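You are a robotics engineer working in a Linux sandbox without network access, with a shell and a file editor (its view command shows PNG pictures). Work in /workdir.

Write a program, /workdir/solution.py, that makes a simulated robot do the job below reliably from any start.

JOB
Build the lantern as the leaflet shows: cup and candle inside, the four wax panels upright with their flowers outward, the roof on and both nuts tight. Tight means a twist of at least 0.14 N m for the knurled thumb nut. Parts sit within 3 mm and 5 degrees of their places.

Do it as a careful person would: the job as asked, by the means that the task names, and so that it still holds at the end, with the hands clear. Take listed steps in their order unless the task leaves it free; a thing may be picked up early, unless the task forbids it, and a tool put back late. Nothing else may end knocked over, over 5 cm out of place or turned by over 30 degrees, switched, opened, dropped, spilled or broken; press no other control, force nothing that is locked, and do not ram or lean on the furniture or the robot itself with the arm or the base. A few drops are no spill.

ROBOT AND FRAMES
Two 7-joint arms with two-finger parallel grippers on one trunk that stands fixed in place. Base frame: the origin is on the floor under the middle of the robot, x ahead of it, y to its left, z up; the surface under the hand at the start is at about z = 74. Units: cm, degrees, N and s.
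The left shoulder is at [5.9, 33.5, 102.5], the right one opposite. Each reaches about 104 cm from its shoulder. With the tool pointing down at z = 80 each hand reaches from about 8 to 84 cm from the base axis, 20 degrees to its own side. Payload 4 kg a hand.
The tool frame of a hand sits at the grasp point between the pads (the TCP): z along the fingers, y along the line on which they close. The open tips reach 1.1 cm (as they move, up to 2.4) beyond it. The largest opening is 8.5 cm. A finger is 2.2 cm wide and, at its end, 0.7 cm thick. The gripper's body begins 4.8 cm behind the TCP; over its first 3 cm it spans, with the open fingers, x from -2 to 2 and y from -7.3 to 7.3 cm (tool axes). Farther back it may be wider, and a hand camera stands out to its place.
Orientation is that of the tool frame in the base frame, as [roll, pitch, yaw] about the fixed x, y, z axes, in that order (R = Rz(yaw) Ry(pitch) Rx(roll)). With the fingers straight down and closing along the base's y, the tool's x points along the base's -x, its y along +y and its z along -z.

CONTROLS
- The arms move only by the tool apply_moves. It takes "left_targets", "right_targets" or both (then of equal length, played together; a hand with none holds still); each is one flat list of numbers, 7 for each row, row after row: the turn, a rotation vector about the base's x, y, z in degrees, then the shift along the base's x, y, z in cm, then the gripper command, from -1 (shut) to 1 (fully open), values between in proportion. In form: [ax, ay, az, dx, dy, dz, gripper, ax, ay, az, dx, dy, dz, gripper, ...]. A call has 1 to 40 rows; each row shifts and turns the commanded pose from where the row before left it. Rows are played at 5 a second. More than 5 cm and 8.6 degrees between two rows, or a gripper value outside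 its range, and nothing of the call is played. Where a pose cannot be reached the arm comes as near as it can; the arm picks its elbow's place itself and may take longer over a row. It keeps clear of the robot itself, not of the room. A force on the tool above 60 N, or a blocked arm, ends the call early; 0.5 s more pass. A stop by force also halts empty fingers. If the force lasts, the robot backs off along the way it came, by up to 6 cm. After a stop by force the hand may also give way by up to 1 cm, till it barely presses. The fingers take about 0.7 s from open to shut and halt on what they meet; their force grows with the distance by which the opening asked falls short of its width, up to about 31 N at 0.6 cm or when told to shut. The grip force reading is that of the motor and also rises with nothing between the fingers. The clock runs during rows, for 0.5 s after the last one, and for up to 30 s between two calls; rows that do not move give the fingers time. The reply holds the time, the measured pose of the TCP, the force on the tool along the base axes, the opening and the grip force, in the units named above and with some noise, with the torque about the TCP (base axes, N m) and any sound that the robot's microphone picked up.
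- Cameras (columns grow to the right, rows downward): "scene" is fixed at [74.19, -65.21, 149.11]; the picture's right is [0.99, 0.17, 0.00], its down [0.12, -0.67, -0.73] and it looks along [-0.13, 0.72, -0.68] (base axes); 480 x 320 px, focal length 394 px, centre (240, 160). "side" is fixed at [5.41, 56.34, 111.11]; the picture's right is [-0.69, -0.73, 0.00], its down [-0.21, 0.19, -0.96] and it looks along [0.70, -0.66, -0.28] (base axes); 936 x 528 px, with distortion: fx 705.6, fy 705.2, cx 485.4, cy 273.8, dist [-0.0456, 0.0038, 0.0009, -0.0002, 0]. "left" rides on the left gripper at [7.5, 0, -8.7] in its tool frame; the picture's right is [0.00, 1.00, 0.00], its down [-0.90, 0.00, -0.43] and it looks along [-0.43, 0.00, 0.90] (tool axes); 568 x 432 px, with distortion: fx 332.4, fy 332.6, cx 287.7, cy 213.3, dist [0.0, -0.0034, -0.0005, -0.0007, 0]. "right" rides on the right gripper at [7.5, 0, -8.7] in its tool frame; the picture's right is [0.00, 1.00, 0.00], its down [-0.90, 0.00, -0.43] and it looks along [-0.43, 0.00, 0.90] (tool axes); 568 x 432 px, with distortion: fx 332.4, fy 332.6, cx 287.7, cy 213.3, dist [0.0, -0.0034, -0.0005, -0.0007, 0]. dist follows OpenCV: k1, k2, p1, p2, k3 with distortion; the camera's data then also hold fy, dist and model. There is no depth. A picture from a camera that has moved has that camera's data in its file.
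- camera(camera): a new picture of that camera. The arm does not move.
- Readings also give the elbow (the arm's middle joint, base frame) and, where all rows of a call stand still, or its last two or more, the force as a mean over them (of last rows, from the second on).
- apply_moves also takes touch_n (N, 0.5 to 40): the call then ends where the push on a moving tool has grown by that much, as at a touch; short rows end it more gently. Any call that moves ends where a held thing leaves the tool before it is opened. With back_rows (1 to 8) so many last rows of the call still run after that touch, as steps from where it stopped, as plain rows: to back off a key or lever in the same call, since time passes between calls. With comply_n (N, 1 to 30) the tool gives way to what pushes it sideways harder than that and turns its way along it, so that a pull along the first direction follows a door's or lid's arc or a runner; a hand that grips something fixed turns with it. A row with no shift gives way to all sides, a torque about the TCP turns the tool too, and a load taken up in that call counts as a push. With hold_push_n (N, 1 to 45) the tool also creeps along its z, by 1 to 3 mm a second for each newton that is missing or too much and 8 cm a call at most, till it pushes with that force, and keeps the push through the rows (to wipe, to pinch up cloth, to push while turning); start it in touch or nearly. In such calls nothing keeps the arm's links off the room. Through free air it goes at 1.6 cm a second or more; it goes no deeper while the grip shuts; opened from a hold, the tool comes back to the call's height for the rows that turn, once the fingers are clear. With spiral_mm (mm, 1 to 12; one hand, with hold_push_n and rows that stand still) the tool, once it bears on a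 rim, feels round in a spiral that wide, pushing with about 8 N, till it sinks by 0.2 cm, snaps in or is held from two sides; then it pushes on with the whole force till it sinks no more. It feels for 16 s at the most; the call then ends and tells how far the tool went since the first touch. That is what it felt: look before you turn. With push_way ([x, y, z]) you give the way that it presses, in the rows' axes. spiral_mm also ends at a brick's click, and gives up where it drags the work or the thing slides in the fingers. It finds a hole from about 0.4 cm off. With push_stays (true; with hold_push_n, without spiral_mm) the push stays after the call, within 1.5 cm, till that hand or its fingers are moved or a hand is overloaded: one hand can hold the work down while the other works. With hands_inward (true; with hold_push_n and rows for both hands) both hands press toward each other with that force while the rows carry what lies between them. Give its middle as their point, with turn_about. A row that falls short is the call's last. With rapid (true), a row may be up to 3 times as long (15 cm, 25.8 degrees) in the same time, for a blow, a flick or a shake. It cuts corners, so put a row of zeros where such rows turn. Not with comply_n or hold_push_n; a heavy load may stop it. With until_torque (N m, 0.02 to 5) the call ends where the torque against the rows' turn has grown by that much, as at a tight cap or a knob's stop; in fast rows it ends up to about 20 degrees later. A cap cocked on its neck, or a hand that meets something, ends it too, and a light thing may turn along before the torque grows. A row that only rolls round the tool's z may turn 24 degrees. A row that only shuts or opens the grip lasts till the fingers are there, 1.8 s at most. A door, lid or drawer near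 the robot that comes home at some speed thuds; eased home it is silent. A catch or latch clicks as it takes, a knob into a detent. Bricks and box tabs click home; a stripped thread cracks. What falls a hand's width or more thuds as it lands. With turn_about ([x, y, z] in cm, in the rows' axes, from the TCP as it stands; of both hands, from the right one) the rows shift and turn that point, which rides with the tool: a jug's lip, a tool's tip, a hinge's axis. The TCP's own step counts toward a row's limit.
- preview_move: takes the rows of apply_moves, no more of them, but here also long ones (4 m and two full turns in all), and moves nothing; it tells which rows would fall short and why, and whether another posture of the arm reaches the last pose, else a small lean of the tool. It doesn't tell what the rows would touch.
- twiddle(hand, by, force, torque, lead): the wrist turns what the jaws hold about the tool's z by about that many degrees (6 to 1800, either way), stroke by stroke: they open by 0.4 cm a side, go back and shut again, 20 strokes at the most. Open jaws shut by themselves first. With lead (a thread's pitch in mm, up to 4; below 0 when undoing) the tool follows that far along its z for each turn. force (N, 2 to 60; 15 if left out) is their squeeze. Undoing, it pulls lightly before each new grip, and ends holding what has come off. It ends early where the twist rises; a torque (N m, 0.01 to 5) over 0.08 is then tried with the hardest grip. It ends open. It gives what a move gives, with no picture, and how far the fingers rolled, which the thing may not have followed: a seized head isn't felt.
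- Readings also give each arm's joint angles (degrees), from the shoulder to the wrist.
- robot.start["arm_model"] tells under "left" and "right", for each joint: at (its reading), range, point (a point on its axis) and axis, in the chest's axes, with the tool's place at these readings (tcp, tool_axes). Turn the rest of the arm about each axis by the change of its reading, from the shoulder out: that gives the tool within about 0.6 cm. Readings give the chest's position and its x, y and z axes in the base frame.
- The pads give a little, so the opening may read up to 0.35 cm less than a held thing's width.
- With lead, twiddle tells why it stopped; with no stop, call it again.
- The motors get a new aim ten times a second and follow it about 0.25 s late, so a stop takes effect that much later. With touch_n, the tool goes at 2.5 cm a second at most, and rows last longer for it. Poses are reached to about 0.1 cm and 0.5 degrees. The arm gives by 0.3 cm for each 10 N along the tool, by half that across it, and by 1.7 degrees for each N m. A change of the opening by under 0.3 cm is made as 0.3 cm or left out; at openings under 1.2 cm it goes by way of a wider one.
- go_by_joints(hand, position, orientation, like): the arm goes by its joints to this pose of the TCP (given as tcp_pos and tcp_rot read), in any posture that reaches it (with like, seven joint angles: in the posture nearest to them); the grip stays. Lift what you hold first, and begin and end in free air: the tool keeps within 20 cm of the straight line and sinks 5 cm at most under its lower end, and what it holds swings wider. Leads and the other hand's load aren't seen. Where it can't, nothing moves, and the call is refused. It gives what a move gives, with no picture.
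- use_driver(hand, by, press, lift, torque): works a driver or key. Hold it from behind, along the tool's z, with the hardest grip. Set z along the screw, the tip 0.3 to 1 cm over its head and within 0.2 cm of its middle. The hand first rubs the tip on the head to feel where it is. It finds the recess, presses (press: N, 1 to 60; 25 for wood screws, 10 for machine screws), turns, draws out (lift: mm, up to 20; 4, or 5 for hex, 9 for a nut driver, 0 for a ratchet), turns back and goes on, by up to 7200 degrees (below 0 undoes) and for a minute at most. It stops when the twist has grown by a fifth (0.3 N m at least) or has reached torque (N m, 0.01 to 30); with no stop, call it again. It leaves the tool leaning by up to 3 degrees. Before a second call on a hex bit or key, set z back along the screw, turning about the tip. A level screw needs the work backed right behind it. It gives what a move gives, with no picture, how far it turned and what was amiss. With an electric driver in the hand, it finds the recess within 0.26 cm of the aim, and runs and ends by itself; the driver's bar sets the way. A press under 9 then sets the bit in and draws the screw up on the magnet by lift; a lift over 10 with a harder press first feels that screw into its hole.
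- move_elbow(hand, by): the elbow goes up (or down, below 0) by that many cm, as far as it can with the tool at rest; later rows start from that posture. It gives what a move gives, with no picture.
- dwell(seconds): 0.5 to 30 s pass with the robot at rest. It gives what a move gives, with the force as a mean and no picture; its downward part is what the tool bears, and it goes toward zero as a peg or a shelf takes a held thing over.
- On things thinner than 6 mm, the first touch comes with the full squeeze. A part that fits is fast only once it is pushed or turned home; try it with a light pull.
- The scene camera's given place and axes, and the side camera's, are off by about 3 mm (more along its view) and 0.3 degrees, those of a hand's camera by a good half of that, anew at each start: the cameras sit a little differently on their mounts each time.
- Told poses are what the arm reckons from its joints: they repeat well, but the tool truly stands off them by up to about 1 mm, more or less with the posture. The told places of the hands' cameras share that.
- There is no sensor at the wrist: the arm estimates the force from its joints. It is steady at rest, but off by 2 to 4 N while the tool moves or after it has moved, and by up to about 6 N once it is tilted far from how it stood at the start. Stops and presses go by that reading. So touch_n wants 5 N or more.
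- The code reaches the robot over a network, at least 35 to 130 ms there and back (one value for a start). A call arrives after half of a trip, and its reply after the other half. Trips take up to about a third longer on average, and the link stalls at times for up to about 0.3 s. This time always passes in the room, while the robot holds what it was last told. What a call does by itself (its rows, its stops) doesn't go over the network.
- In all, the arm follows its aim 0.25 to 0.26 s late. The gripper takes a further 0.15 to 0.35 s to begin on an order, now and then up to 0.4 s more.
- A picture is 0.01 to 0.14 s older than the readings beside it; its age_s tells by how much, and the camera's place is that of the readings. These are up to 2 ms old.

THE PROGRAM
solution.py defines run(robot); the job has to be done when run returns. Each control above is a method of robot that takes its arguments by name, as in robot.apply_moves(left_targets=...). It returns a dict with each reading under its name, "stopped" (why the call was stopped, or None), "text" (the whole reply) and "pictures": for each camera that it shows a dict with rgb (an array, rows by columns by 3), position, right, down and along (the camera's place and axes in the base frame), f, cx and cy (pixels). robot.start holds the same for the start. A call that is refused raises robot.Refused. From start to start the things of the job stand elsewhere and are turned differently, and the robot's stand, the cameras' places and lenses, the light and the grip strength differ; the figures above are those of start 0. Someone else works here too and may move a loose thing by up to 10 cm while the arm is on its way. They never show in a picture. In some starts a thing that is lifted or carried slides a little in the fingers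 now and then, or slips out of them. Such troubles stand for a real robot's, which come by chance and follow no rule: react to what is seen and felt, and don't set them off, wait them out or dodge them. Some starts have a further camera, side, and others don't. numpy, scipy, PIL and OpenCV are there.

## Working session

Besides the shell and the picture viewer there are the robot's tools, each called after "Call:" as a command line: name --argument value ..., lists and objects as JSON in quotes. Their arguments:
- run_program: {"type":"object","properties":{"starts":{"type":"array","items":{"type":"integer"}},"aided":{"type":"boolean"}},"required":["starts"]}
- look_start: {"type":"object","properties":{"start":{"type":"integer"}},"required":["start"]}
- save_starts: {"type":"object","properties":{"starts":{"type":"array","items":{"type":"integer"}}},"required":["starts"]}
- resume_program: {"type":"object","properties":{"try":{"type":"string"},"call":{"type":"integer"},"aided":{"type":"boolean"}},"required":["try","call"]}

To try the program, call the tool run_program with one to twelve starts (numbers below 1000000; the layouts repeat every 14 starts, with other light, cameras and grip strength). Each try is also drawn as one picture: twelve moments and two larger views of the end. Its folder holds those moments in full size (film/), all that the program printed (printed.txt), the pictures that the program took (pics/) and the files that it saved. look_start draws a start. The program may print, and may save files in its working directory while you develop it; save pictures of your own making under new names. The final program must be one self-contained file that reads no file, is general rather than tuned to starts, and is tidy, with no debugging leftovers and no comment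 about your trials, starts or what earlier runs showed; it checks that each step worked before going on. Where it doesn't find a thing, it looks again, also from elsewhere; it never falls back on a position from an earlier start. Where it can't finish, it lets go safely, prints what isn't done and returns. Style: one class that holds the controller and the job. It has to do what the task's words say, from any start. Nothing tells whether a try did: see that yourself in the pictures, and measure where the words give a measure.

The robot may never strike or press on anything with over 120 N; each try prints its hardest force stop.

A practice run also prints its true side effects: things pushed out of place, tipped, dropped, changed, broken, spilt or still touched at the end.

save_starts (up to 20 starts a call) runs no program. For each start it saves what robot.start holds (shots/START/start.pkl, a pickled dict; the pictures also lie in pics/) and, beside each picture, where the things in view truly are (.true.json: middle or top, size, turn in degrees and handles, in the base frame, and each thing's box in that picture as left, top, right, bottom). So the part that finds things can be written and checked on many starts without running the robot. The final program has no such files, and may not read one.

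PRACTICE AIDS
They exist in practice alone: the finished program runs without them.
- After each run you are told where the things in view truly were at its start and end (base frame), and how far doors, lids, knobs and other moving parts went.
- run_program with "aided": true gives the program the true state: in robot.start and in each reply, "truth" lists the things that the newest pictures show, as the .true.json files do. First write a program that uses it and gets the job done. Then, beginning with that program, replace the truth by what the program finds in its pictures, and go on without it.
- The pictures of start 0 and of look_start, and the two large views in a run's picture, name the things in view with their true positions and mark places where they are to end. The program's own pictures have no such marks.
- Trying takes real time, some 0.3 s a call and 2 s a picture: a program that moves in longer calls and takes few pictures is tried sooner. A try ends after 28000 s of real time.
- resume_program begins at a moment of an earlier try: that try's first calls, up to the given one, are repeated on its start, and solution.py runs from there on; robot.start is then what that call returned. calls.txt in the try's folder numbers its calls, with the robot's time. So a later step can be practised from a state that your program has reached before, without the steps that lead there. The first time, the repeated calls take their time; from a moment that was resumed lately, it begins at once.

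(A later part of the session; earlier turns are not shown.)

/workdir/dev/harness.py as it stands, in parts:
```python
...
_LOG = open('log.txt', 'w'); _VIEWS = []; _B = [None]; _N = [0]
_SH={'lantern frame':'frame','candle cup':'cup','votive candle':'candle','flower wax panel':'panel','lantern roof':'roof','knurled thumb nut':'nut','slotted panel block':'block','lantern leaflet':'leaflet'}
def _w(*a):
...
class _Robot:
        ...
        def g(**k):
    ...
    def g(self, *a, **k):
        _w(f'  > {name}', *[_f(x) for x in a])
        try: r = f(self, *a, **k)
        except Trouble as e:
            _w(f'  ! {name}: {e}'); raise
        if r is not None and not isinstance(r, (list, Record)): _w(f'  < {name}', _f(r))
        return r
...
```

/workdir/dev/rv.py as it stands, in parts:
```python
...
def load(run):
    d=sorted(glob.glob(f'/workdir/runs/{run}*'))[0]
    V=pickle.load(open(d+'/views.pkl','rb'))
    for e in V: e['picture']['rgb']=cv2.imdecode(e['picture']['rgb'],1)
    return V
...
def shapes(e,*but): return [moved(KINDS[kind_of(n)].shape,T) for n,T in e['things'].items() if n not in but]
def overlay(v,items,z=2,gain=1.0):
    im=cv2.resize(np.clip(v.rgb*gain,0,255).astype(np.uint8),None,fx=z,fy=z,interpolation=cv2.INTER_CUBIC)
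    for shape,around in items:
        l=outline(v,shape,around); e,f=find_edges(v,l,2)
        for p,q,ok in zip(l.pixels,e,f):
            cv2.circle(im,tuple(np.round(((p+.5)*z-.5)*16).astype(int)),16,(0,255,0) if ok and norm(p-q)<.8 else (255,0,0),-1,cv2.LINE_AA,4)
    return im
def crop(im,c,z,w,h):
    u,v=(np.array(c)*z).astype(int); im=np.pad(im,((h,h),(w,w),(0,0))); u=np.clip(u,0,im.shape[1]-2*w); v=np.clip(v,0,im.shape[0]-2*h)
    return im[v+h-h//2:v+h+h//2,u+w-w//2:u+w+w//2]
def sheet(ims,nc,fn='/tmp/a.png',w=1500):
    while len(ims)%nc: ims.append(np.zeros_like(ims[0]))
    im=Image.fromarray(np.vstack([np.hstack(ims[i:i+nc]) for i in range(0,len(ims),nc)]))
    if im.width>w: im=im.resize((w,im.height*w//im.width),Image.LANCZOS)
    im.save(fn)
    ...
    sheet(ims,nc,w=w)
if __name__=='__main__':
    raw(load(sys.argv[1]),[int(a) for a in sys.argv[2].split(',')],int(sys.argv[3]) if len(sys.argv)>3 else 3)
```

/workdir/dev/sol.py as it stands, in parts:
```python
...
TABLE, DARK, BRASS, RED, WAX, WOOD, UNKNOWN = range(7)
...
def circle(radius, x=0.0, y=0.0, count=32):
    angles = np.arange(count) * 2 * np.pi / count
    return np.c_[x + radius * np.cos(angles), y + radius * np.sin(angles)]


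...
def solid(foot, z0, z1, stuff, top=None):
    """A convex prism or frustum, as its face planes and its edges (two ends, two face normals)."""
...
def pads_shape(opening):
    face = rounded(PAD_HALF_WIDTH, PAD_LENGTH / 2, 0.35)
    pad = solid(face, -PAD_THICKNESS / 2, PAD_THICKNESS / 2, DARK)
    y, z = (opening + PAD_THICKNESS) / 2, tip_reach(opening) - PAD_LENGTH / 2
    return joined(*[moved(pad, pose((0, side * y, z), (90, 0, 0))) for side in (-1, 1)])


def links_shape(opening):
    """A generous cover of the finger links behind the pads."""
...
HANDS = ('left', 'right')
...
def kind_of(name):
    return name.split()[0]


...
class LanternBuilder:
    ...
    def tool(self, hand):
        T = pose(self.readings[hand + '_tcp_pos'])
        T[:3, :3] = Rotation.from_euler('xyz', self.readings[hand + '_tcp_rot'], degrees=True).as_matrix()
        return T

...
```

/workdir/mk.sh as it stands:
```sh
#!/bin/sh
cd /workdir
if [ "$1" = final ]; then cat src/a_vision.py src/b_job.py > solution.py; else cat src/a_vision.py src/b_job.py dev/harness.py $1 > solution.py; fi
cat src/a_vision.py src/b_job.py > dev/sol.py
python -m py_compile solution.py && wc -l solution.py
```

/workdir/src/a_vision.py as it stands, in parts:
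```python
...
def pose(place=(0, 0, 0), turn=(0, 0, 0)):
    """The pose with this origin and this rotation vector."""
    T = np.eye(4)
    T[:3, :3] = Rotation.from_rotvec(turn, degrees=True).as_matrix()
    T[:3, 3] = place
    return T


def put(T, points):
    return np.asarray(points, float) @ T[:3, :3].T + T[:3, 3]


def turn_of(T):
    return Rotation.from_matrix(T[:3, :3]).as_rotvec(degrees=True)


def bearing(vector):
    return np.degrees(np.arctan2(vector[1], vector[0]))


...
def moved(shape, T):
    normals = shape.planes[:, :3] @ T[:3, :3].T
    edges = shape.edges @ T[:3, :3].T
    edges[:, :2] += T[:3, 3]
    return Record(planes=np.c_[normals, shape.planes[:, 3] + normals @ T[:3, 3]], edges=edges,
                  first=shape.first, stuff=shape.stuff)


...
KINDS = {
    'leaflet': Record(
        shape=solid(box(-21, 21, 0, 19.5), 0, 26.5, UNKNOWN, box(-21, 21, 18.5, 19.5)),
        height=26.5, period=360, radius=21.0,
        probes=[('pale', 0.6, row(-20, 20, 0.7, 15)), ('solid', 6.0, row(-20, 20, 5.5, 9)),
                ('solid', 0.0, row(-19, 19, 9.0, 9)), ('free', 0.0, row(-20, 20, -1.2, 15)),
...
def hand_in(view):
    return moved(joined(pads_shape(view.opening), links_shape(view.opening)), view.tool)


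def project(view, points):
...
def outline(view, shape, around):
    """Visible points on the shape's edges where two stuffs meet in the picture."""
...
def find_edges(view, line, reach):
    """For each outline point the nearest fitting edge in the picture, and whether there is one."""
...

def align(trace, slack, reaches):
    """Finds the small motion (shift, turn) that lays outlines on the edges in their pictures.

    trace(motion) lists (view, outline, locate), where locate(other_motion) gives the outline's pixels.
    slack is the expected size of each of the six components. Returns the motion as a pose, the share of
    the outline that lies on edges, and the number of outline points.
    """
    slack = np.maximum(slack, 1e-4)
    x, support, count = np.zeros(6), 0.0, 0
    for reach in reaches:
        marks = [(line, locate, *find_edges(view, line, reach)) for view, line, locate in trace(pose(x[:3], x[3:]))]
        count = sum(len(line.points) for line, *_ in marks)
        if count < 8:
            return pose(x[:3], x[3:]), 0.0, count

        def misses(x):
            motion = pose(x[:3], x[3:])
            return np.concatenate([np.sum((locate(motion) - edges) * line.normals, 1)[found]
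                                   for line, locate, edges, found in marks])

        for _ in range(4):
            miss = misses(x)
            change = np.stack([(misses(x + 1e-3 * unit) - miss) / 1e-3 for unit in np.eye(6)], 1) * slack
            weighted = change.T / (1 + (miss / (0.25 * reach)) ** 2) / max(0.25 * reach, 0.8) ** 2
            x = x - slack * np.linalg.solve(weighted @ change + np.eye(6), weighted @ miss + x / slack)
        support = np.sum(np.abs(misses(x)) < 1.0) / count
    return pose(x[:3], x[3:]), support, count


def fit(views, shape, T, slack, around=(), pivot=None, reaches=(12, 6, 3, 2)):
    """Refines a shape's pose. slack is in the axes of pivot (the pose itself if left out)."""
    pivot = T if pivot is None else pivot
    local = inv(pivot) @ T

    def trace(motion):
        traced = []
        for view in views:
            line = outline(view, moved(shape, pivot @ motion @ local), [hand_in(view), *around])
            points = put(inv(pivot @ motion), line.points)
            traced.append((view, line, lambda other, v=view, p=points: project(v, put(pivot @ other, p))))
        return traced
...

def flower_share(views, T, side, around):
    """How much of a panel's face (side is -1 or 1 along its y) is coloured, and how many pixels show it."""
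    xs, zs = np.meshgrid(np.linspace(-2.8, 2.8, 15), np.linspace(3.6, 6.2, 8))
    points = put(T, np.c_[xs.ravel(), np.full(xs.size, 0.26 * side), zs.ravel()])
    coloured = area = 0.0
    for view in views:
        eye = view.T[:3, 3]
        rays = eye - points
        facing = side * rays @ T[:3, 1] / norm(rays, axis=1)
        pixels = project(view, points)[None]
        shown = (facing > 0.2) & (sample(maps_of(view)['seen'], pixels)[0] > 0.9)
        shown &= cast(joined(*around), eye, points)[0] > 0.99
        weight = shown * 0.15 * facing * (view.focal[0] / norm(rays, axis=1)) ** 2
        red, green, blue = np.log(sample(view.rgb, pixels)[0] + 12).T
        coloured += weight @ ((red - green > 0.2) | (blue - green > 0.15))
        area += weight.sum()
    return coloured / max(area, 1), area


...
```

View /tmp/a.png

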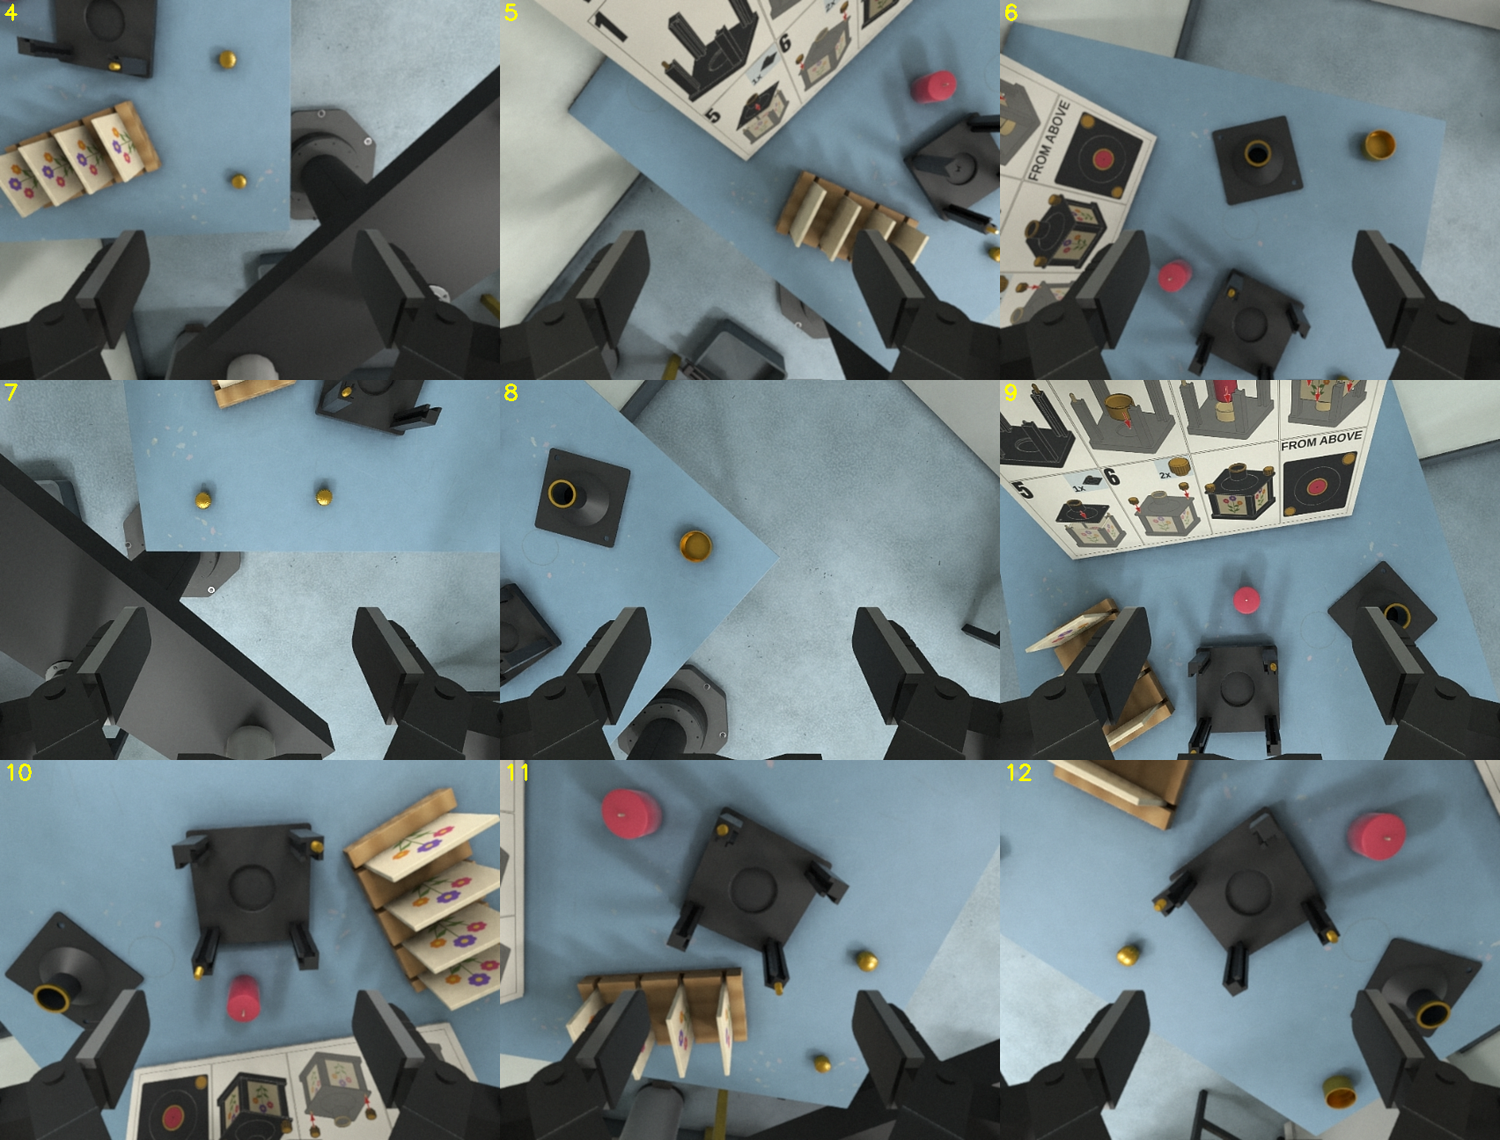

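```bash
cd /workdir && python - <<'E'
import re
s=open('src/a_vision.py').read()
old=s[s.index('def align('):s.index('def flower_share(')]
new='''def align(trace, slack, reaches):
    """Finds the small motions (shift, turn) that lay outlines on the edges in their pictures.

    trace(*motions) lists (view, outline, locate), where locate(*other_motions) gives the outline's pixels.
    slack holds, for each motion, the expected sizes of its six components. Returns the motions as poses,
    the share of the outline that lies on edges, and the number of outline points.
    """
    def motions(x):
        return [pose(part[:3], part[3:]) for part in x.reshape(-1, 6)]

    slack = np.maximum(np.ravel(slack), 1e-4)
    x, units, support, count = np.zeros(len(slack)), np.eye(len(slack)), 0.0, 0
    for reach in reaches:
        marks = [(line, locate, *find_edges(view, line, reach)) for view, line, locate in trace(*motions(x))]
        count = sum(len(line.points) for line, *_ in marks)
        if count < 8:
            return motions(x), 0.0, count

        def misses(x):
            tried = motions(x)
            return np.concatenate([np.sum((locate(*tried) - edges) * line.normals, 1)[found]
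                                   for line, locate, edges, found in marks])

        miss = misses(x)
        change = np.stack([(misses(x + 1e-3 * unit) - miss) / 1e-3 for unit in units], 1) * slack
        for _ in range(4):
            weighted = change.T / (1 + (miss / (0.25 * reach)) ** 2) / max(0.25 * reach, 0.8) ** 2
            x = x - slack * np.linalg.solve(weighted @ change + units, weighted @ miss + x / slack)
            miss = misses(x)
        support = np.sum(np.abs(miss) < 1.0) / count
    return motions(x), support, count


def fit(views, shape, T, slack, around=(), pivot=None, reaches=(12, 6, 3, 2)):
    """Refines a shape's pose. slack is in the axes of pivot (the pose itself if left out)."""
    pivot = T if pivot is None else pivot
    local = inv(pivot) @ T

    def trace(motion):
        for view in views:
            line = outline(view, moved(shape, pivot @ motion @ local), [hand_in(view), *around])
            points = put(inv(pivot @ motion), line.points)
            yield view, line, lambda other, v=view, p=points: project(v, put(pivot @ other, p))

    (motion,), support, count = align(trace, [slack], reaches)
    return Record(T=pivot @ motion @ local, support=support, count=count)


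def fit_mount(views, shape, T, around):
    """How a camera truly sits on its hand, from views of a shape on the table taken from several sides."""
    def trace(mount, motion):
        for view in views:
            seen = Record(**{**vars(view), 'T': view.T @ mount})
            line = outline(seen, moved(shape, T @ motion), [hand_in(view), *around])
            points = put(inv(T @ motion), line.points)
            yield view, line, lambda a, b, v=view, p=points: project(v, put(v.T @ inv(a) @ inv(v.T) @ T @ b, p))

    slack = [(0.2, 0.2, 0.3, 0.25, 0.25, 0.25), (0.5, 0.5, 0, 0, 0, 2)]
    (mount, motion), support, _ = align(trace, slack, (14, 8, 4, 2, 2))
    return Record(mount=mount, T=T @ motion, support=support)


'''
s=s.replace(old,new)
open('src/a_vision.py','w').write(s)
E
./mk.sh; cat > dev/t_cal.py <<'E'
from rv import *
import time
def m6(M): return np.r_[M[:3,3],turn_of(M)]
for r in ('009_start2','009_start16','009_start3','009_start6'):
    V=load(r); n0=4 if len(V)==30 else 10
    tr=[t for t in V[n0]['truth'] if 'frame' in t['name']][0]
    print(r,tr['centre'],tr['yaw'])
    for h in HANDS:
        E=[e for e in V[n0:] if e['hand']==h][:6]; vs=[view(e,np.eye(4)) for e in E]
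        F=E[0]['things']['frame']; ar=shapes(E[0],'frame')
        print(' ',h,'pad',m6(E[0]['mount'][h]))
        for nm,idx in (('all',range(6)),('95',range(3)),('88',range(3,6)),('mix',(0,4,2)),('two',(0,3))):
            t=time.time(); m=fit_mount([vs[i] for i in idx],KINDS['frame'].shape,F,ar)
            print('   ',nm.ljust(4),m6(m.mount),m.T[:2,3],round(bearing(m.T[:3,0]),2),round(m.support,2),round(time.time()-t,1))
            if nm=='all': M=m
        out=[]
        for e in E:
            f=fit([view(e,M.mount)],KINDS['frame'].shape,M.T,(.5,.5,.2,0,0,2),ar); out.append(np.round(10*(f.T[:3,3]-M.T[:3,3]),1))
        print('    per view mm',*out)
E
cd dev; python t_cal.py
```

```text
1134 solution.py
009_start2 [56.0, 0.9, 79.0] 135.0
  left pad [0.045 0.074 0.215 0.001 0.001 0.003]
    all  [0.057 0.124 0.069 0.167 0.045 0.098] [56.094  0.89 ] 134.99 0.84 1.0
    95   [0.039 0.169 0.069 0.254 0.084 0.057] [56.079  0.892] 135.04 0.87 0.4
    88   [0.042 0.127 0.066 0.181 0.098 0.051] [56.101  0.889] 135.06 0.83 0.6
    mix  [0.035 0.165 0.072 0.247 0.112 0.042] [56.084  0.9  ] 135.08 0.86 0.5
    two  [0.036 0.096 0.075 0.096 0.088 0.034] [56.09   0.892] 135.08 0.89 0.3
    per view mm [-0.1  0.1 -0.2] [-0.2 -0.  -0.4] [-0.1  0.2  0.4] [0.  0.  0.1] [ 0.   0.  -0.1] [ 0.2  0.1 -0.1]
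  right pad [ 0.092 -0.004  0.087  0.001  0.002  0.   ]
    all  [ 0.108  0.08  -0.047  0.075  0.036 -0.06 ] [55.815  0.898] 135.01 0.86 0.9
    95   [ 0.096  0.103 -0.057  0.113  0.051 -0.031] [55.808  0.896] 135.0 0.87 0.4
    88   [ 0.099  0.081 -0.043  0.086  0.064 -0.017] [55.818  0.899] 134.97 0.86 0.5
    mix  [ 0.106  0.104 -0.031  0.138  0.035 -0.023] [55.804  0.898] 134.97 0.85 0.5
    two  [ 0.077  0.089 -0.057  0.128  0.058  0.005] [55.814  0.877] 134.92 0.92 0.3
    per view mm [-0.2 -0.  -0.2] [0.1 0.1 0. ] [ 0.  -0.1 -0.2] [ 0.2 -0.  -0. ] [0.  0.1 0.3] [ 0.  -0.  -0.1]
009_start16 [56.0, 0.9, 79.0] 135.0
  left pad [ 0.222 -0.086  0.275  0.002 -0.002  0.   ]
    all  [ 0.242  0.017  0.061  0.273 -0.089  0.002] [56.114  0.936] 135.14 0.76 1.0
    95   [ 0.197  0.     0.039  0.223 -0.01   0.008] [56.117  0.935] 135.19 0.78 0.4
    88   [0.208 0.021 0.065 0.286 0.024 0.001] [56.114  0.937] 135.17 0.75 0.6
    mix  [ 0.217  0.017  0.055  0.248 -0.044 -0.05 ] [56.123  0.934] 135.22 0.74 0.5
    two  [ 0.231 -0.079  0.082  0.067 -0.037 -0.06 ] [56.107  0.95 ] 135.21 0.81 0.3
    per view mm [-0.2 -0.  -0.2] [-0.2  0.1 -0.6] [0.3 0.  0.1] [-0.1  0.1  0.4] [ 0.  -0.  -0.2] [0.1 0.1 0. ]
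  right pad [-0.068 -0.027 -0.37   0.001  0.002  0.002]
    all  [-0.108  0.047 -0.531  0.082  0.123  0.081] [55.953  0.867] 135.11 0.82 0.9
    95   [-0.096  0.071 -0.561  0.103  0.116  0.053] [55.961  0.857] 135.09 0.85 0.4
    88   [-0.088  0.058 -0.524  0.124  0.065  0.044] [55.951  0.869] 135.14 0.81 0.6
    mix  [-0.07   0.042 -0.54   0.057  0.055  0.02 ] [55.966  0.856] 135.11 0.83 0.5
    two  [-0.073  0.127 -0.523  0.215  0.027  0.029] [55.988  0.851] 135.14 0.85 0.3
    per view mm [ 0.2 -0.2 -0.4] [-0.1  0.  -0.2] [ 0.2 -0.1 -0.6] [-0.   0.  -0.1] [0.  0.  0.1] [-0.   0.   0.1]
009_start3 [60.0, 0.0, 79.0] -58.0
  left pad [-0.007 -0.005  0.02   0.001  0.001 -0.001]
    all  [ 0.048  0.099 -0.052 -0.045  0.223  0.121] [60.141 -0.021] 121.73 0.85 0.9
    95   [ 0.04   0.123 -0.082 -0.022  0.239  0.097] [60.159 -0.019] 121.81 0.87 0.4
    88   [ 0.051  0.105 -0.045 -0.003  0.226  0.092] [60.133 -0.02 ] 121.76 0.85 0.5
    mix  [ 0.007  0.048 -0.078 -0.16   0.298  0.15 ] [60.158 -0.015] 121.78 0.85 0.4
    two  [ 0.093  0.134 -0.054  0.032  0.153  0.062] [60.152 -0.026] 121.75 0.86 0.3
    per view mm [ 0.3 -0.1 -0.4] [-0.  -0.  -0.4] [ 0.4  0.3 -0.1] [-0.   0.   0.1] [-0.2  0.1 -0.1] [-0.  -0.   0.2]
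  right pad [ 0.016  0.024  0.037  0.002 -0.003 -0.006]
    all  [ 0.058  0.198 -0.112 -0.084 -0.016 -0.025] [59.973 -0.041] 122.03 0.87 0.9
    95   [ 0.093  0.206 -0.098 -0.072 -0.073 -0.074] [59.969 -0.035] 122.06 0.87 0.4
    88   [ 0.071  0.227 -0.116  0.008 -0.062 -0.03 ] [59.975 -0.045] 122.01 0.88 0.6
    mix  [ 0.062  0.177 -0.111 -0.133 -0.026 -0.019] [59.971 -0.042] 122.01 0.85 0.4
    two  [ 0.065  0.245 -0.101  0.037 -0.042 -0.03 ] [59.989 -0.048] 122.05 0.92 0.3
    per view mm [ 0.1 -0.   0.3] [-0.   0.1  0.3] [-0.2  0.1 -0.2] [ 0.1  0.  -0. ] [-0.1 -0.1  0.1] [ 0.  -0.1 -0.1]
009_start6 [59.8, 3.0, 79.0] -142.0
  left pad [-0.001  0.002 -0.006  0.002  0.001  0.003]
    all  [-0.046  0.194 -0.116  0.109 -0.078  0.032] [59.766  3.069] 38.22 0.79 0.9
    95   [-0.065  0.256 -0.156  0.185 -0.023 -0.021] [59.78   3.051] 38.29 0.85 0.4
    88   [-0.06   0.216 -0.11   0.2   -0.036 -0.017] [59.756  3.078] 38.29 0.8 0.5
    mix  [-0.052  0.114 -0.11  -0.038 -0.057 -0.014] [59.774  3.064] 38.31 0.77 0.4
    two  [-0.037  0.211 -0.109  0.108 -0.077 -0.037] [59.773  3.052] 38.25 0.84 0.3
    per view mm [-0.  -0.3 -0.7] [ 0.1  0.  -1. ] [ 0.2 -0.1 -0.1] [0.  0.  0.1] [-0.3  0.2  0.3] [-0.2 -0.1 -0. ]
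  right pad [ 0.02   0.021  0.052  0.001 -0.004 -0.008]
    all  [ 0.057  0.126  0.061 -0.064 -0.075 -0.168] [59.967  3.001] 38.19 0.84 1.1
    95   [ 0.023  0.155  0.044 -0.028 -0.017 -0.123] [59.969  2.992] 38.16 0.86 0.4
    88   [ 0.061  0.142  0.064 -0.003 -0.087 -0.064] [59.965  3.004] 38.08 0.84 0.7
    mix  [ 0.117  0.123  0.042 -0.084 -0.217 -0.17 ] [59.968  2.989] 38.15 0.82 0.5
    two  [ 0.007  0.214  0.074  0.136 -0.03  -0.032] [59.978  2.965] 38.06 0.91 0.4
    per view mm [-0.1 -0.2 -0.4] [ 0.   0.1 -0.2] [ 0.2 -0.1 -0.1] [-0.   0.1  0.2] [-0.1 -0.  -0.2] [ 0.  -0.   0.2]
```

```bash
cd /workdir; cat > dev/t_cal2.py <<'E'
from rv import *
def m6(M): return np.r_[M[:3,3],turn_of(M)]
MM={}
def pad_fit(v,slack):
    def trace(motion):
        shift=v.tool@motion
        line=outline(v,moved(pads_shape(v.opening),shift),[moved(links_shape(v.opening),shift)])
        p=put(inv(shift),line.points)
        yield v,line,lambda o:project(v,put(v.tool@o,p))
    (m,),s,c=align(trace,[slack],(10,5,3,2,2)); return m,s,c
if __name__=='__main__':
  R=[]
  for r in ('009_start2','009_start16','009_start3','009_start6'):
    V=load(r); n0=4 if len(V)==30 else 10
    for h in HANDS:
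        A=[e for e in V[n0:] if e['hand']==h]; E=A[:6]; vs=[view(e,np.eye(4)) for e in E]
        F=E[0]['things']['frame']; ar=shapes(E[0],'frame')
        M=fit_mount(vs,KINDS['frame'].shape,F,ar); MM[r,h]=M
        row=[]
        for e in [A[0],A[1]]+A[6:9]:
            m,s,c=pad_fit(view(e,M.mount),(.2,.2,.2,0,0,0)); row.append(np.r_[m[:3,3],s])
        R.append(row); print(r[4:],h[0],*np.round(row,2))
  print(np.mean(R,0)); print(np.std(R,0))
  pickle.dump(MM,open('mounts.pkl','wb'))
E
cd dev; python t_cal2.py
```

```text
start2 l [ 0.05  0.02 -0.12  0.72] [ 0.03  0.01 -0.12  0.75] [ 0.02  0.02 -0.15  0.7 ] [ 0.03  0.02 -0.18  0.88] [ 0.01  0.02 -0.16  0.89]
start2 r [ 0.03  0.01 -0.15  0.88] [ 0.03  0.01 -0.19  0.66] [-0.01  0.01 -0.17  0.98] [-0.    0.01 -0.22  0.93] [-0.06  0.03 -0.13  0.78]
start16 l [ 0.07  0.01 -0.12  0.63] [ 0.01 -0.   -0.17  0.72] [ 0.03  0.01 -0.23  0.67] [ 0.08  0.01 -0.33  0.87] [ 0.01  0.01 -0.24  0.93]
start16 r [ 0.04 -0.04 -0.16  0.88] [ 0.06 -0.04 -0.15  0.62] [-0.01 -0.03 -0.16  0.97] [ 0.02 -0.03 -0.23  0.94] [-0.04 -0.03 -0.16  0.95]
start3 l [ 0.03  0.   -0.12  0.81] [ 0.02 -0.   -0.22  0.62] [-0.01  0.01 -0.19  0.96] [-0.03  0.01 -0.21  0.95] [-0.09  0.02 -0.1   0.84]
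start3 r [ 0.   -0.02 -0.14  0.94] [ 0.01 -0.01 -0.16  0.93] [-0.04 -0.01 -0.14  1.  ] [-0.11 -0.01 -0.05  1.  ] [-0.08 -0.01 -0.12  1.  ]
start6 l [ 0.01  0.   -0.1   0.68] [-0.01  0.01 -0.15  0.86] [-0.03  0.   -0.17  0.83] [ 0.03  0.   -0.32  0.93] [-0.1   0.   -0.11  0.91]
start6 r [ 0.01  0.   -0.1   0.82] [ 0.02  0.   -0.09  0.77] [-0.04  0.   -0.12  0.92] [-0.01  0.   -0.21  0.95] [-0.07  0.01 -0.11  1.  ]
[[ 0.032 -0.002 -0.126  0.793]
 [ 0.02  -0.003 -0.155  0.742]
 [-0.011  0.    -0.165  0.878]
 [ 0.     0.001 -0.22   0.932]
 [-0.053  0.007 -0.141  0.913]]
[[0.022 0.017 0.02  0.102]
 [0.019 0.014 0.037 0.105]
 [0.025 0.015 0.031 0.121]
 [0.051 0.015 0.082 0.038]
 [0.04  0.018 0.042 0.072]]
```

```bash
cd /workdir; python - <<'E'
import pickle,numpy as np
s=pickle.load(open('shots/0/start.pkl','rb'))
for k,v in s['arm_model']['left'].items(): print(k,v)
print(s['arm_model']['right']['range'])
A=pickle.load(open('dev/layouts.pkl','rb'))
for l,v in A.items():
    print(l,' '.join(f"{k[:3]}({c[0]:.0f},{c[1]:.0f}){'' if k in('cup','candle','nut') else int(y)}" for k,c,y in sorted(v,key=lambda t:t[0]) if k!='panel'), [int(y) for k,c,y in v if k=='panel'])
E
grep -h "J3,7" runs/007_start2/log.txt | awk '{print $(NF-1), $NF}' | grep -o "[-0-9.]*,[-0-9.]*" | awk -F, '($2>125||$2<-125)' | sort -t, -k2 -n | uniq | head -40 | tr '\n' ' '
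```

```text
at [-15.28, 28.11, -47.22, 83.69, 20.77, 77.12, 146.86]
range [[-175.0, 175.0], [-126.0, 126.0], [-175.0, 175.0], [2.0, 145.0], [-175.0, 175.0], [-117.0, 117.0], [-175.0, 175.0]]
point [[6.0, 33.0, -12.84], [5.86, 33.52, 0.0], [15.25, 36.75, 18.56], [24.53, 38.83, 37.33], [41.27, 27.19, 32.94], [49.91, 21.53, 30.6], [49.92, 21.5, 13.85]]
axis [[0.0, 0.0, -1.0], [-0.2635, 0.9647, 0.0], [0.4546, 0.1241, 0.882], [0.4455, 0.8258, -0.3458], [0.8166, -0.5332, -0.2212], [0.5467, 0.8373, 0.0], [0.0015, -0.001, -1.0]]
slides [False, False, False, False, False, False, False]
tcp [49.95, 21.48, -0.35]
tool_axes [[-1.0, 0.0, -0.0015], [0.0, 1.0, -0.001], [0.0015, -0.001, -1.0]]
[[-175.0, 175.0], [-126.0, 126.0], [-175.0, 175.0], [2.0, 145.0], [-175.0, 175.0], [-117.0, 117.0], [-175.0, 175.0]]
0 blo(56,22)-40 can(71,-21) cup(65,-18) fra(68,9)-160 lea(81,30)-40 nut(60,-5) nut(80,1) roo(83,-10)-53 [-40, -40, -40, -40]
1 blo(50,12)-37 can(74,-12) cup(68,-17) fra(70,4)109 lea(90,14)-42 nut(76,-20) nut(52,-10) roo(88,-16)117 [-37, -37, -37, -37]
2 blo(44,8)-39 can(54,-15) cup(62,18) fra(56,1)135 lea(90,17)-41 nut(60,27) nut(65,5) roo(71,-4)-139 [-39, -39, -39, -39]
3 blo(53,16)-28 can(71,5) cup(72,-29) fra(60,0)-58 lea(84,20)-50 nut(34,4) nut(46,-7) roo(79,-13)161 [-28, -28, -28, -28]
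4 blo(52,19)-48 can(75,-3) cup(66,-8) fra(67,7)128 lea(91,24)-43 nut(72,-22) nut(54,5) roo(91,-5)160 [-48, -48, -48, -48]
5 blo(48,8)-62 can(81,-10) cup(75,-13) fra(59,-5)166 lea(86,11)-41 nut(58,-22) nut(36,-2) roo(71,-33)-38 [-62, -62, -62, -62]
6 blo(51,14)-37 can(55,-10) cup(71,-34) fra(60,3)-142 lea(79,19)-45 nut(53,-15) nut(66,-24) roo(74,-11)-90 [-37, -37, -37, -37]
7 blo(53,20)-55 can(56,6) cup(61,-9) fra(73,16)173 lea(94,29)-49 nut(92,5) nut(70,-4) roo(87,-4)-44 [-55, -55, -55, -55]
8 blo(50,21)-43 can(72,-23) cup(42,6) fra(66,2)83 lea(89,24)-48 nut(72,14) nut(61,12) roo(84,-4)-153 [-43, -43, -43, -43]
9 blo(46,13)-73 can(63,6) cup(60,-7) fra(61,-22)-133 lea(80,18)-39 nut(65,-0) nut(54,-4) roo(75,-14)-110 [-73, -73, -73, -73]
10 blo(58,23)-58 can(72,-20) cup(63,-0) fra(70,10)-56 lea(87,28)-52 nut(49,2) nut(81,4) roo(88,-6)-56 [-58, -58, -58, -58]
11 blo(44,4)-36 can(58,-14) cup(80,-8) fra(68,5)-129 lea(77,26)-51 nut(57,-6) nut(69,-8) roo(72,-29)-138 [-36, -36, -36, -36]
12 blo(55,19)-36 can(55,-7) cup(87,-18) fra(70,1)30 lea(81,30)-51 nut(57,-13) nut(72,-16) roo(90,-4)-28 [-36, -36, -36, -36]
13 blo(46,7)-56 can(61,-2) cup(72,-7) fra(56,-14)39 lea(83,24)-50 nut(71,13) nut(49,26) roo(74,-22)131 [-56, -56, -56, -56]
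-54.5,165.9 -54.8,166.8 
```

```bash
cd /workdir; cat > dev/t_round.py <<'E'
from rv import *
MM=pickle.load(open('mounts.pkl','rb'))
SH={'candle cup':'cup','votive candle':'candle','knurled thumb nut':'nut'}
ims=[]
for r,h in (('009_start2','left'),('009_start6','right'),('009_start3','right')):
    V=load(r); n0=4 if len(V)==30 else 10
    A=[e for e in V[n0:] if e['hand']==h][9:]
    for e in A:
        v=view(e,MM[r,h].mount); p=v.tool[:3,3]
        n=min(('cup','candle','nut 1'),key=lambda n:norm(e['things'][n][:2,3]-p[:2]))
        k=kind_of(n); f=fit([v],KINDS[k].shape,e['things'][n],(.5,.5,0,0,0,0))
        tr=min([t for t in e['truth'] if SH.get(t['name'])==k],key=lambda t:norm(np.array(t['centre'][:2])-p[:2]))
        print(r,h,n,f.T[:2,3],round(f.support,2),tr['centre'],tr['size'])
        z=3 if k!='nut' else 6
        im=overlay(v,[(moved(KINDS[k].shape,f.T),[])],z,1.2); c=project(v,put(f.T,[0,0,KINDS[k].height/2]))
        ims.append(crop(im,c,z,360,360))
sheet(ims[:16],4)
E
cd dev; python t_round.py
```

```text
009_start2 left cup [62.434 17.94 ] 0.89 [62.3, 18.0, 75.1] [4.4, 4.4, 2.2]
009_start2 left cup [62.419 17.933] 0.83 [62.3, 18.0, 75.1] [4.4, 4.4, 2.2]
009_start2 left candle [ 53.974 -14.995] 0.0 [50.8, -10.6, 76.7] [3.6, 3.6, 5.4]
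009_start2 left candle [ 53.974 -14.995] 0.0 [49.1, -8.3, 76.7] [3.6, 3.6, 5.4]
009_start2 left nut 1 [59.587 26.838] 0.96 [59.5, 26.9, 74.8] [2.1, 2.1, 1.7]
009_start2 left nut 1 [59.644 26.914] 0.95 [59.5, 26.9, 74.8] [2.1, 2.1, 1.7]
009_start6 right cup [ 70.751 -33.873] 0.84 [70.6, -33.9, 75.1] [4.4, 4.4, 2.2]
009_start6 right cup [ 70.689 -33.852] 0.71 [70.6, -33.9, 75.1] [4.4, 4.4, 2.2]
009_start6 right candle [55.271 -9.744] 0.76 [55.1, -9.6, 76.7] [3.6, 3.6, 5.4]
009_start6 right candle [55.147 -9.511] 0.73 [55.1, -9.6, 76.7] [3.6, 3.6, 5.4]
009_start6 right nut 1 [ 66.662 -23.72 ] 0.96 [66.5, -23.7, 74.8] [2.1, 2.1, 1.7]
009_start6 right nut 1 [ 66.659 -23.677] 0.91 [66.5, -23.7, 74.8] [2.1, 2.1, 1.7]
009_start3 right cup [ 71.63  -29.245] 0.89 [71.6, -29.1, 75.1] [4.4, 4.4, 2.2]
009_start3 right cup [ 71.56  -29.232] 0.86 [71.6, -29.1, 75.1] [4.4, 4.4, 2.2]
009_start3 right nut 1 [34.507  4.497] 0.98 [34.5, 4.5, 74.8] [2.1, 2.1, 1.7]
009_start3 right nut 1 [34.439  4.495] 1.0 [34.5, 4.5, 74.8] [2.1, 2.1, 1.7]
```

View /tmp/a.png

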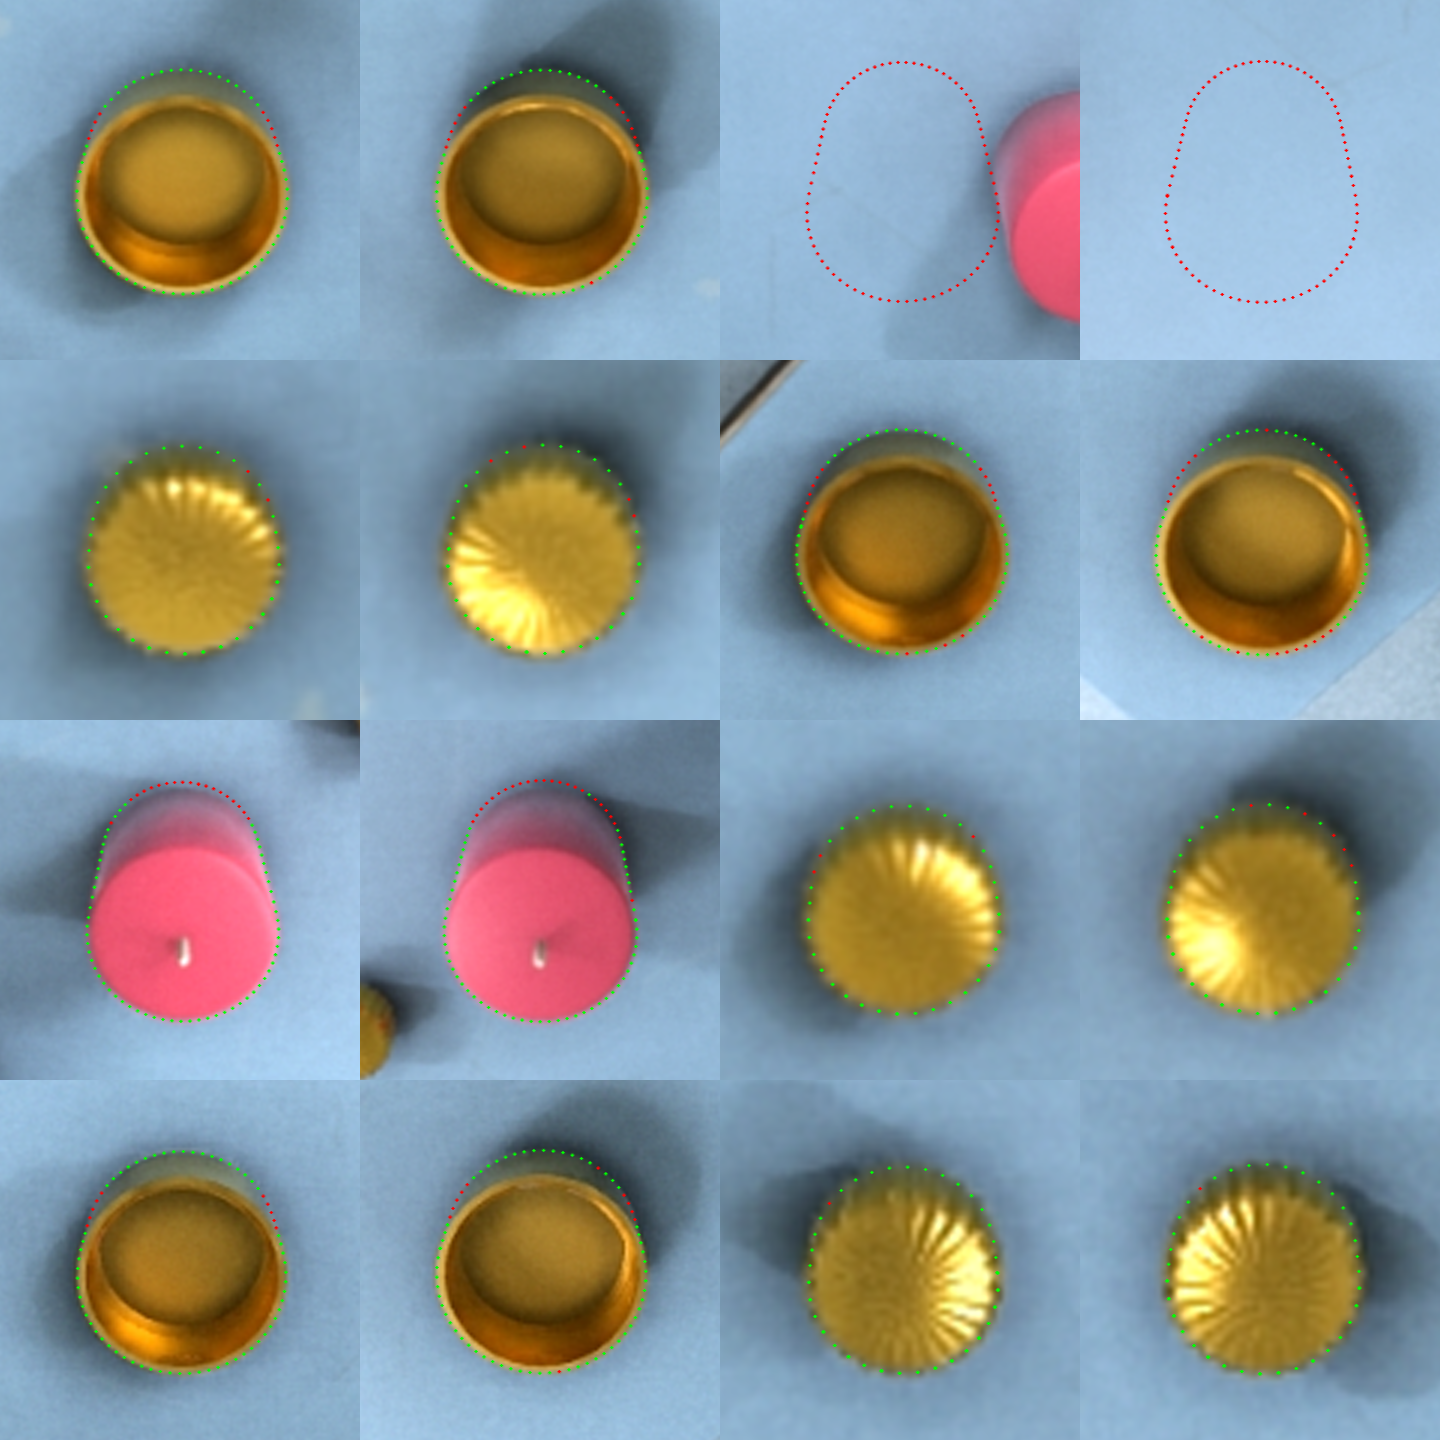

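```bash
cd /workdir; cat > dev/t_round2.py <<'E'
from rv import *
MM=pickle.load(open('mounts.pkl','rb'))
for name,cands in (('candle',[(h,r0,r1) for h in (4.0,4.1,4.2,4.3,4.4) for r0,r1 in ((1.8,1.8),(1.7,1.8),(1.8,1.76))]),('cup',[(h,r0,r1) for h in (2.1,2.2) for r0,r1 in ((2.2,2.2),(2.1,2.2),(2.15,2.2),(2.05,2.2))])):
  D=[]
  for r in ('009_start16','009_start3','009_start6'):
    V=load(r); n0=4 if len(V)==30 else 10
    for h in HANDS:
        A=[e for e in V[n0:] if e['hand']==h][9:]
        A=[e for e in A if norm(e['things'][name][:2,3]-e['readings'][h+'_tcp_pos'][:2])<1]
        if len(A)==2: D.append(([view(e,MM[r,h].mount) for e in A],A[0]['things'][name]))
  for h,r0,r1 in cands:
    sh=solid(circle(r0),0,h,RED if name=='candle' else BRASS,circle(r1)); out=[];su=[]
    for vs,T in D:
        f=[fit([v],sh,T,(.5,.5,0,0,0,0)) for v in vs]
        out.append((f[0].T[:3,3]-f[1].T[:3,3])@vs[0].tool[:3,0]/2); su+=[g.support for g in f]
    print(name,h,r0,r1,np.round(out,2),np.round(np.mean(su),2))
E
cd dev; python t_round2.py
```

```text
candle 4.0 1.8 1.8 [-0.09 -0.04 -0.03 -0.07] 0.8
candle 4.0 1.7 1.8 [-0.02  0.12  0.03  0.01] 0.58
candle 4.0 1.8 1.76 [-0.11 -0.05 -0.05 -0.1 ] 0.55
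candle 4.1 1.8 1.8 [-0.06 -0.02  0.   -0.04] 0.93
candle 4.1 1.7 1.8 [0.   0.08 0.06 0.02] 0.6
candle 4.1 1.8 1.76 [-0.09 -0.04 -0.02 -0.08] 0.75
candle 4.2 1.8 1.8 [-0.03  0.01  0.03 -0.01] 0.95
candle 4.2 1.7 1.8 [0.02 0.06 0.08 0.04] 0.71
candle 4.2 1.8 1.76 [-0.06 -0.01  0.01 -0.04] 0.91
candle 4.3 1.8 1.8 [0.01 0.05 0.07 0.03] 0.95
candle 4.3 1.7 1.8 [0.05 0.09 0.11 0.07] 0.85
candle 4.3 1.8 1.76 [-0.02  0.02  0.04 -0.  ] 0.95
candle 4.4 1.8 1.8 [0.05 0.1  0.1  0.08] 0.85
candle 4.4 1.7 1.8 [0.08 0.13 0.14 0.1 ] 0.89
candle 4.4 1.8 1.76 [0.01 0.06 0.08 0.03] 0.95
cup 2.1 2.2 2.2 [-0.05 -0.02 -0.01] 0.85
cup 2.1 2.1 2.2 [-0.07 -0.02  0.02] 0.66
cup 2.1 2.15 2.2 [-0.04 -0.01  0.02] 0.8
cup 2.1 2.05 2.2 [-0.08 -0.03 -0.  ] 0.67
cup 2.2 2.2 2.2 [-0.02  0.01  0.01] 0.82
cup 2.2 2.1 2.2 [0.01 0.04 0.07] 0.76
cup 2.2 2.15 2.2 [0.01 0.04 0.04] 0.85
cup 2.2 2.05 2.2 [-0.03  0.02  0.05] 0.65
```

```bash
cd /workdir; cat runs/00[478]*/log.txt 2>/dev/null | grep -o "J3,7 [-0-9.,]* .\+" | cut -d' ' -f3- | sed 's/[0-9.]\+/N/g' | sort | uniq -c; grep -A1 -B0 "g[23][0-9]\.\|g4[0-9]\." runs/007_start2/log.txt | grep -o " w[0-9.]* " | sort | uniq -c | sort -k1 -n -r | head -20; grep TEXT runs/00[78]*/log.txt | sed 's/[0-9.]\+/N/g' | cut -d: -f2- | sort | uniq -c | cut -c1-300; cat runs/008_start2/printed.txt | head -30; sed -n 1,5p runs/007_start2/calls.txt | cut -c1-300
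```

```text
     19 stopped in row N (left hand): the force on the tool changed by as much as was asked; the commanded pose now lies on the row's line, as far along as t
      9 stopped in row N (left hand): the force on the tool changed by as much as was asked; the commanded pose now lies on the row's line, as far along as th
      1 the grip shut on nothing
      2 the jaws are shut, and hold nothing
      1 the twist at the wrist rose to the torque asked for
     39  w0.47 
     19  w2.03 
     11  w3.28 
     10  w4.37 
      9  w3.55 
      3  w3.39 
      3  w1.6 
      3  w0.0 
      2         TEXT fingers rolled: N | strokes: N
      2         TEXT fingers rolled: N | strokes: N | stopped: the jaws are shut, and hold nothing
      1         TEXT fingers rolled: N | strokes: N | stopped: the twist at the wrist rose to the torque asked for
      1         TEXT heard: thud
      1         TEXT heard: thud | fingers rolled: N | strokes: N | stopped: the grip shut on nothing
[[-0.24, -0.18, -0.07], [-0.1, -0.11, -0.05], [0.11, -0.21, -0.47], [0.13, -0.15, -0.47], [0.11, -0.2, -0.48], [-0.23, -0.05, -0.08], [-0.2, -0.08, -0.07], [-0.02, -0.03, -0.07], [0.14, -0.02, -0.1], [0.14, -0.13, -0.45], [-0.21, 0.02, -0.07], [-0.11, 0.05, -0.08], [-0.01, 0.06, -0.05], [0.18, -0.05, -0.47], [0.19, 0.0, -0.49], [-0.22, 0.23, -0.06], [-0.03, 0.08, -0.08], [-0.03, 0.07, -0.05], [0.18, 0.01, -0.47], [0.22, 0.08, -0.46], [-0.31, 0.28, -0.05], [-0.09, 0.16, -0.06], [0.06, 0.15, -0.06], [0.23, 0.1, -0.47], [0.22, 0.17, -0.47]]
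1 5.8 s apply_moves
2 11.5 s apply_moves
3 18.5 s go_by_joints
4 19.2 s apply_moves
5 21.6 s apply_moves
```

```bash
cd /workdir; grep -n "seat \|twidd\|touch\|install\|fit " runs/008_start2/log.txt | cut -c1-230 | tail -50
```

```text
(no output)
```

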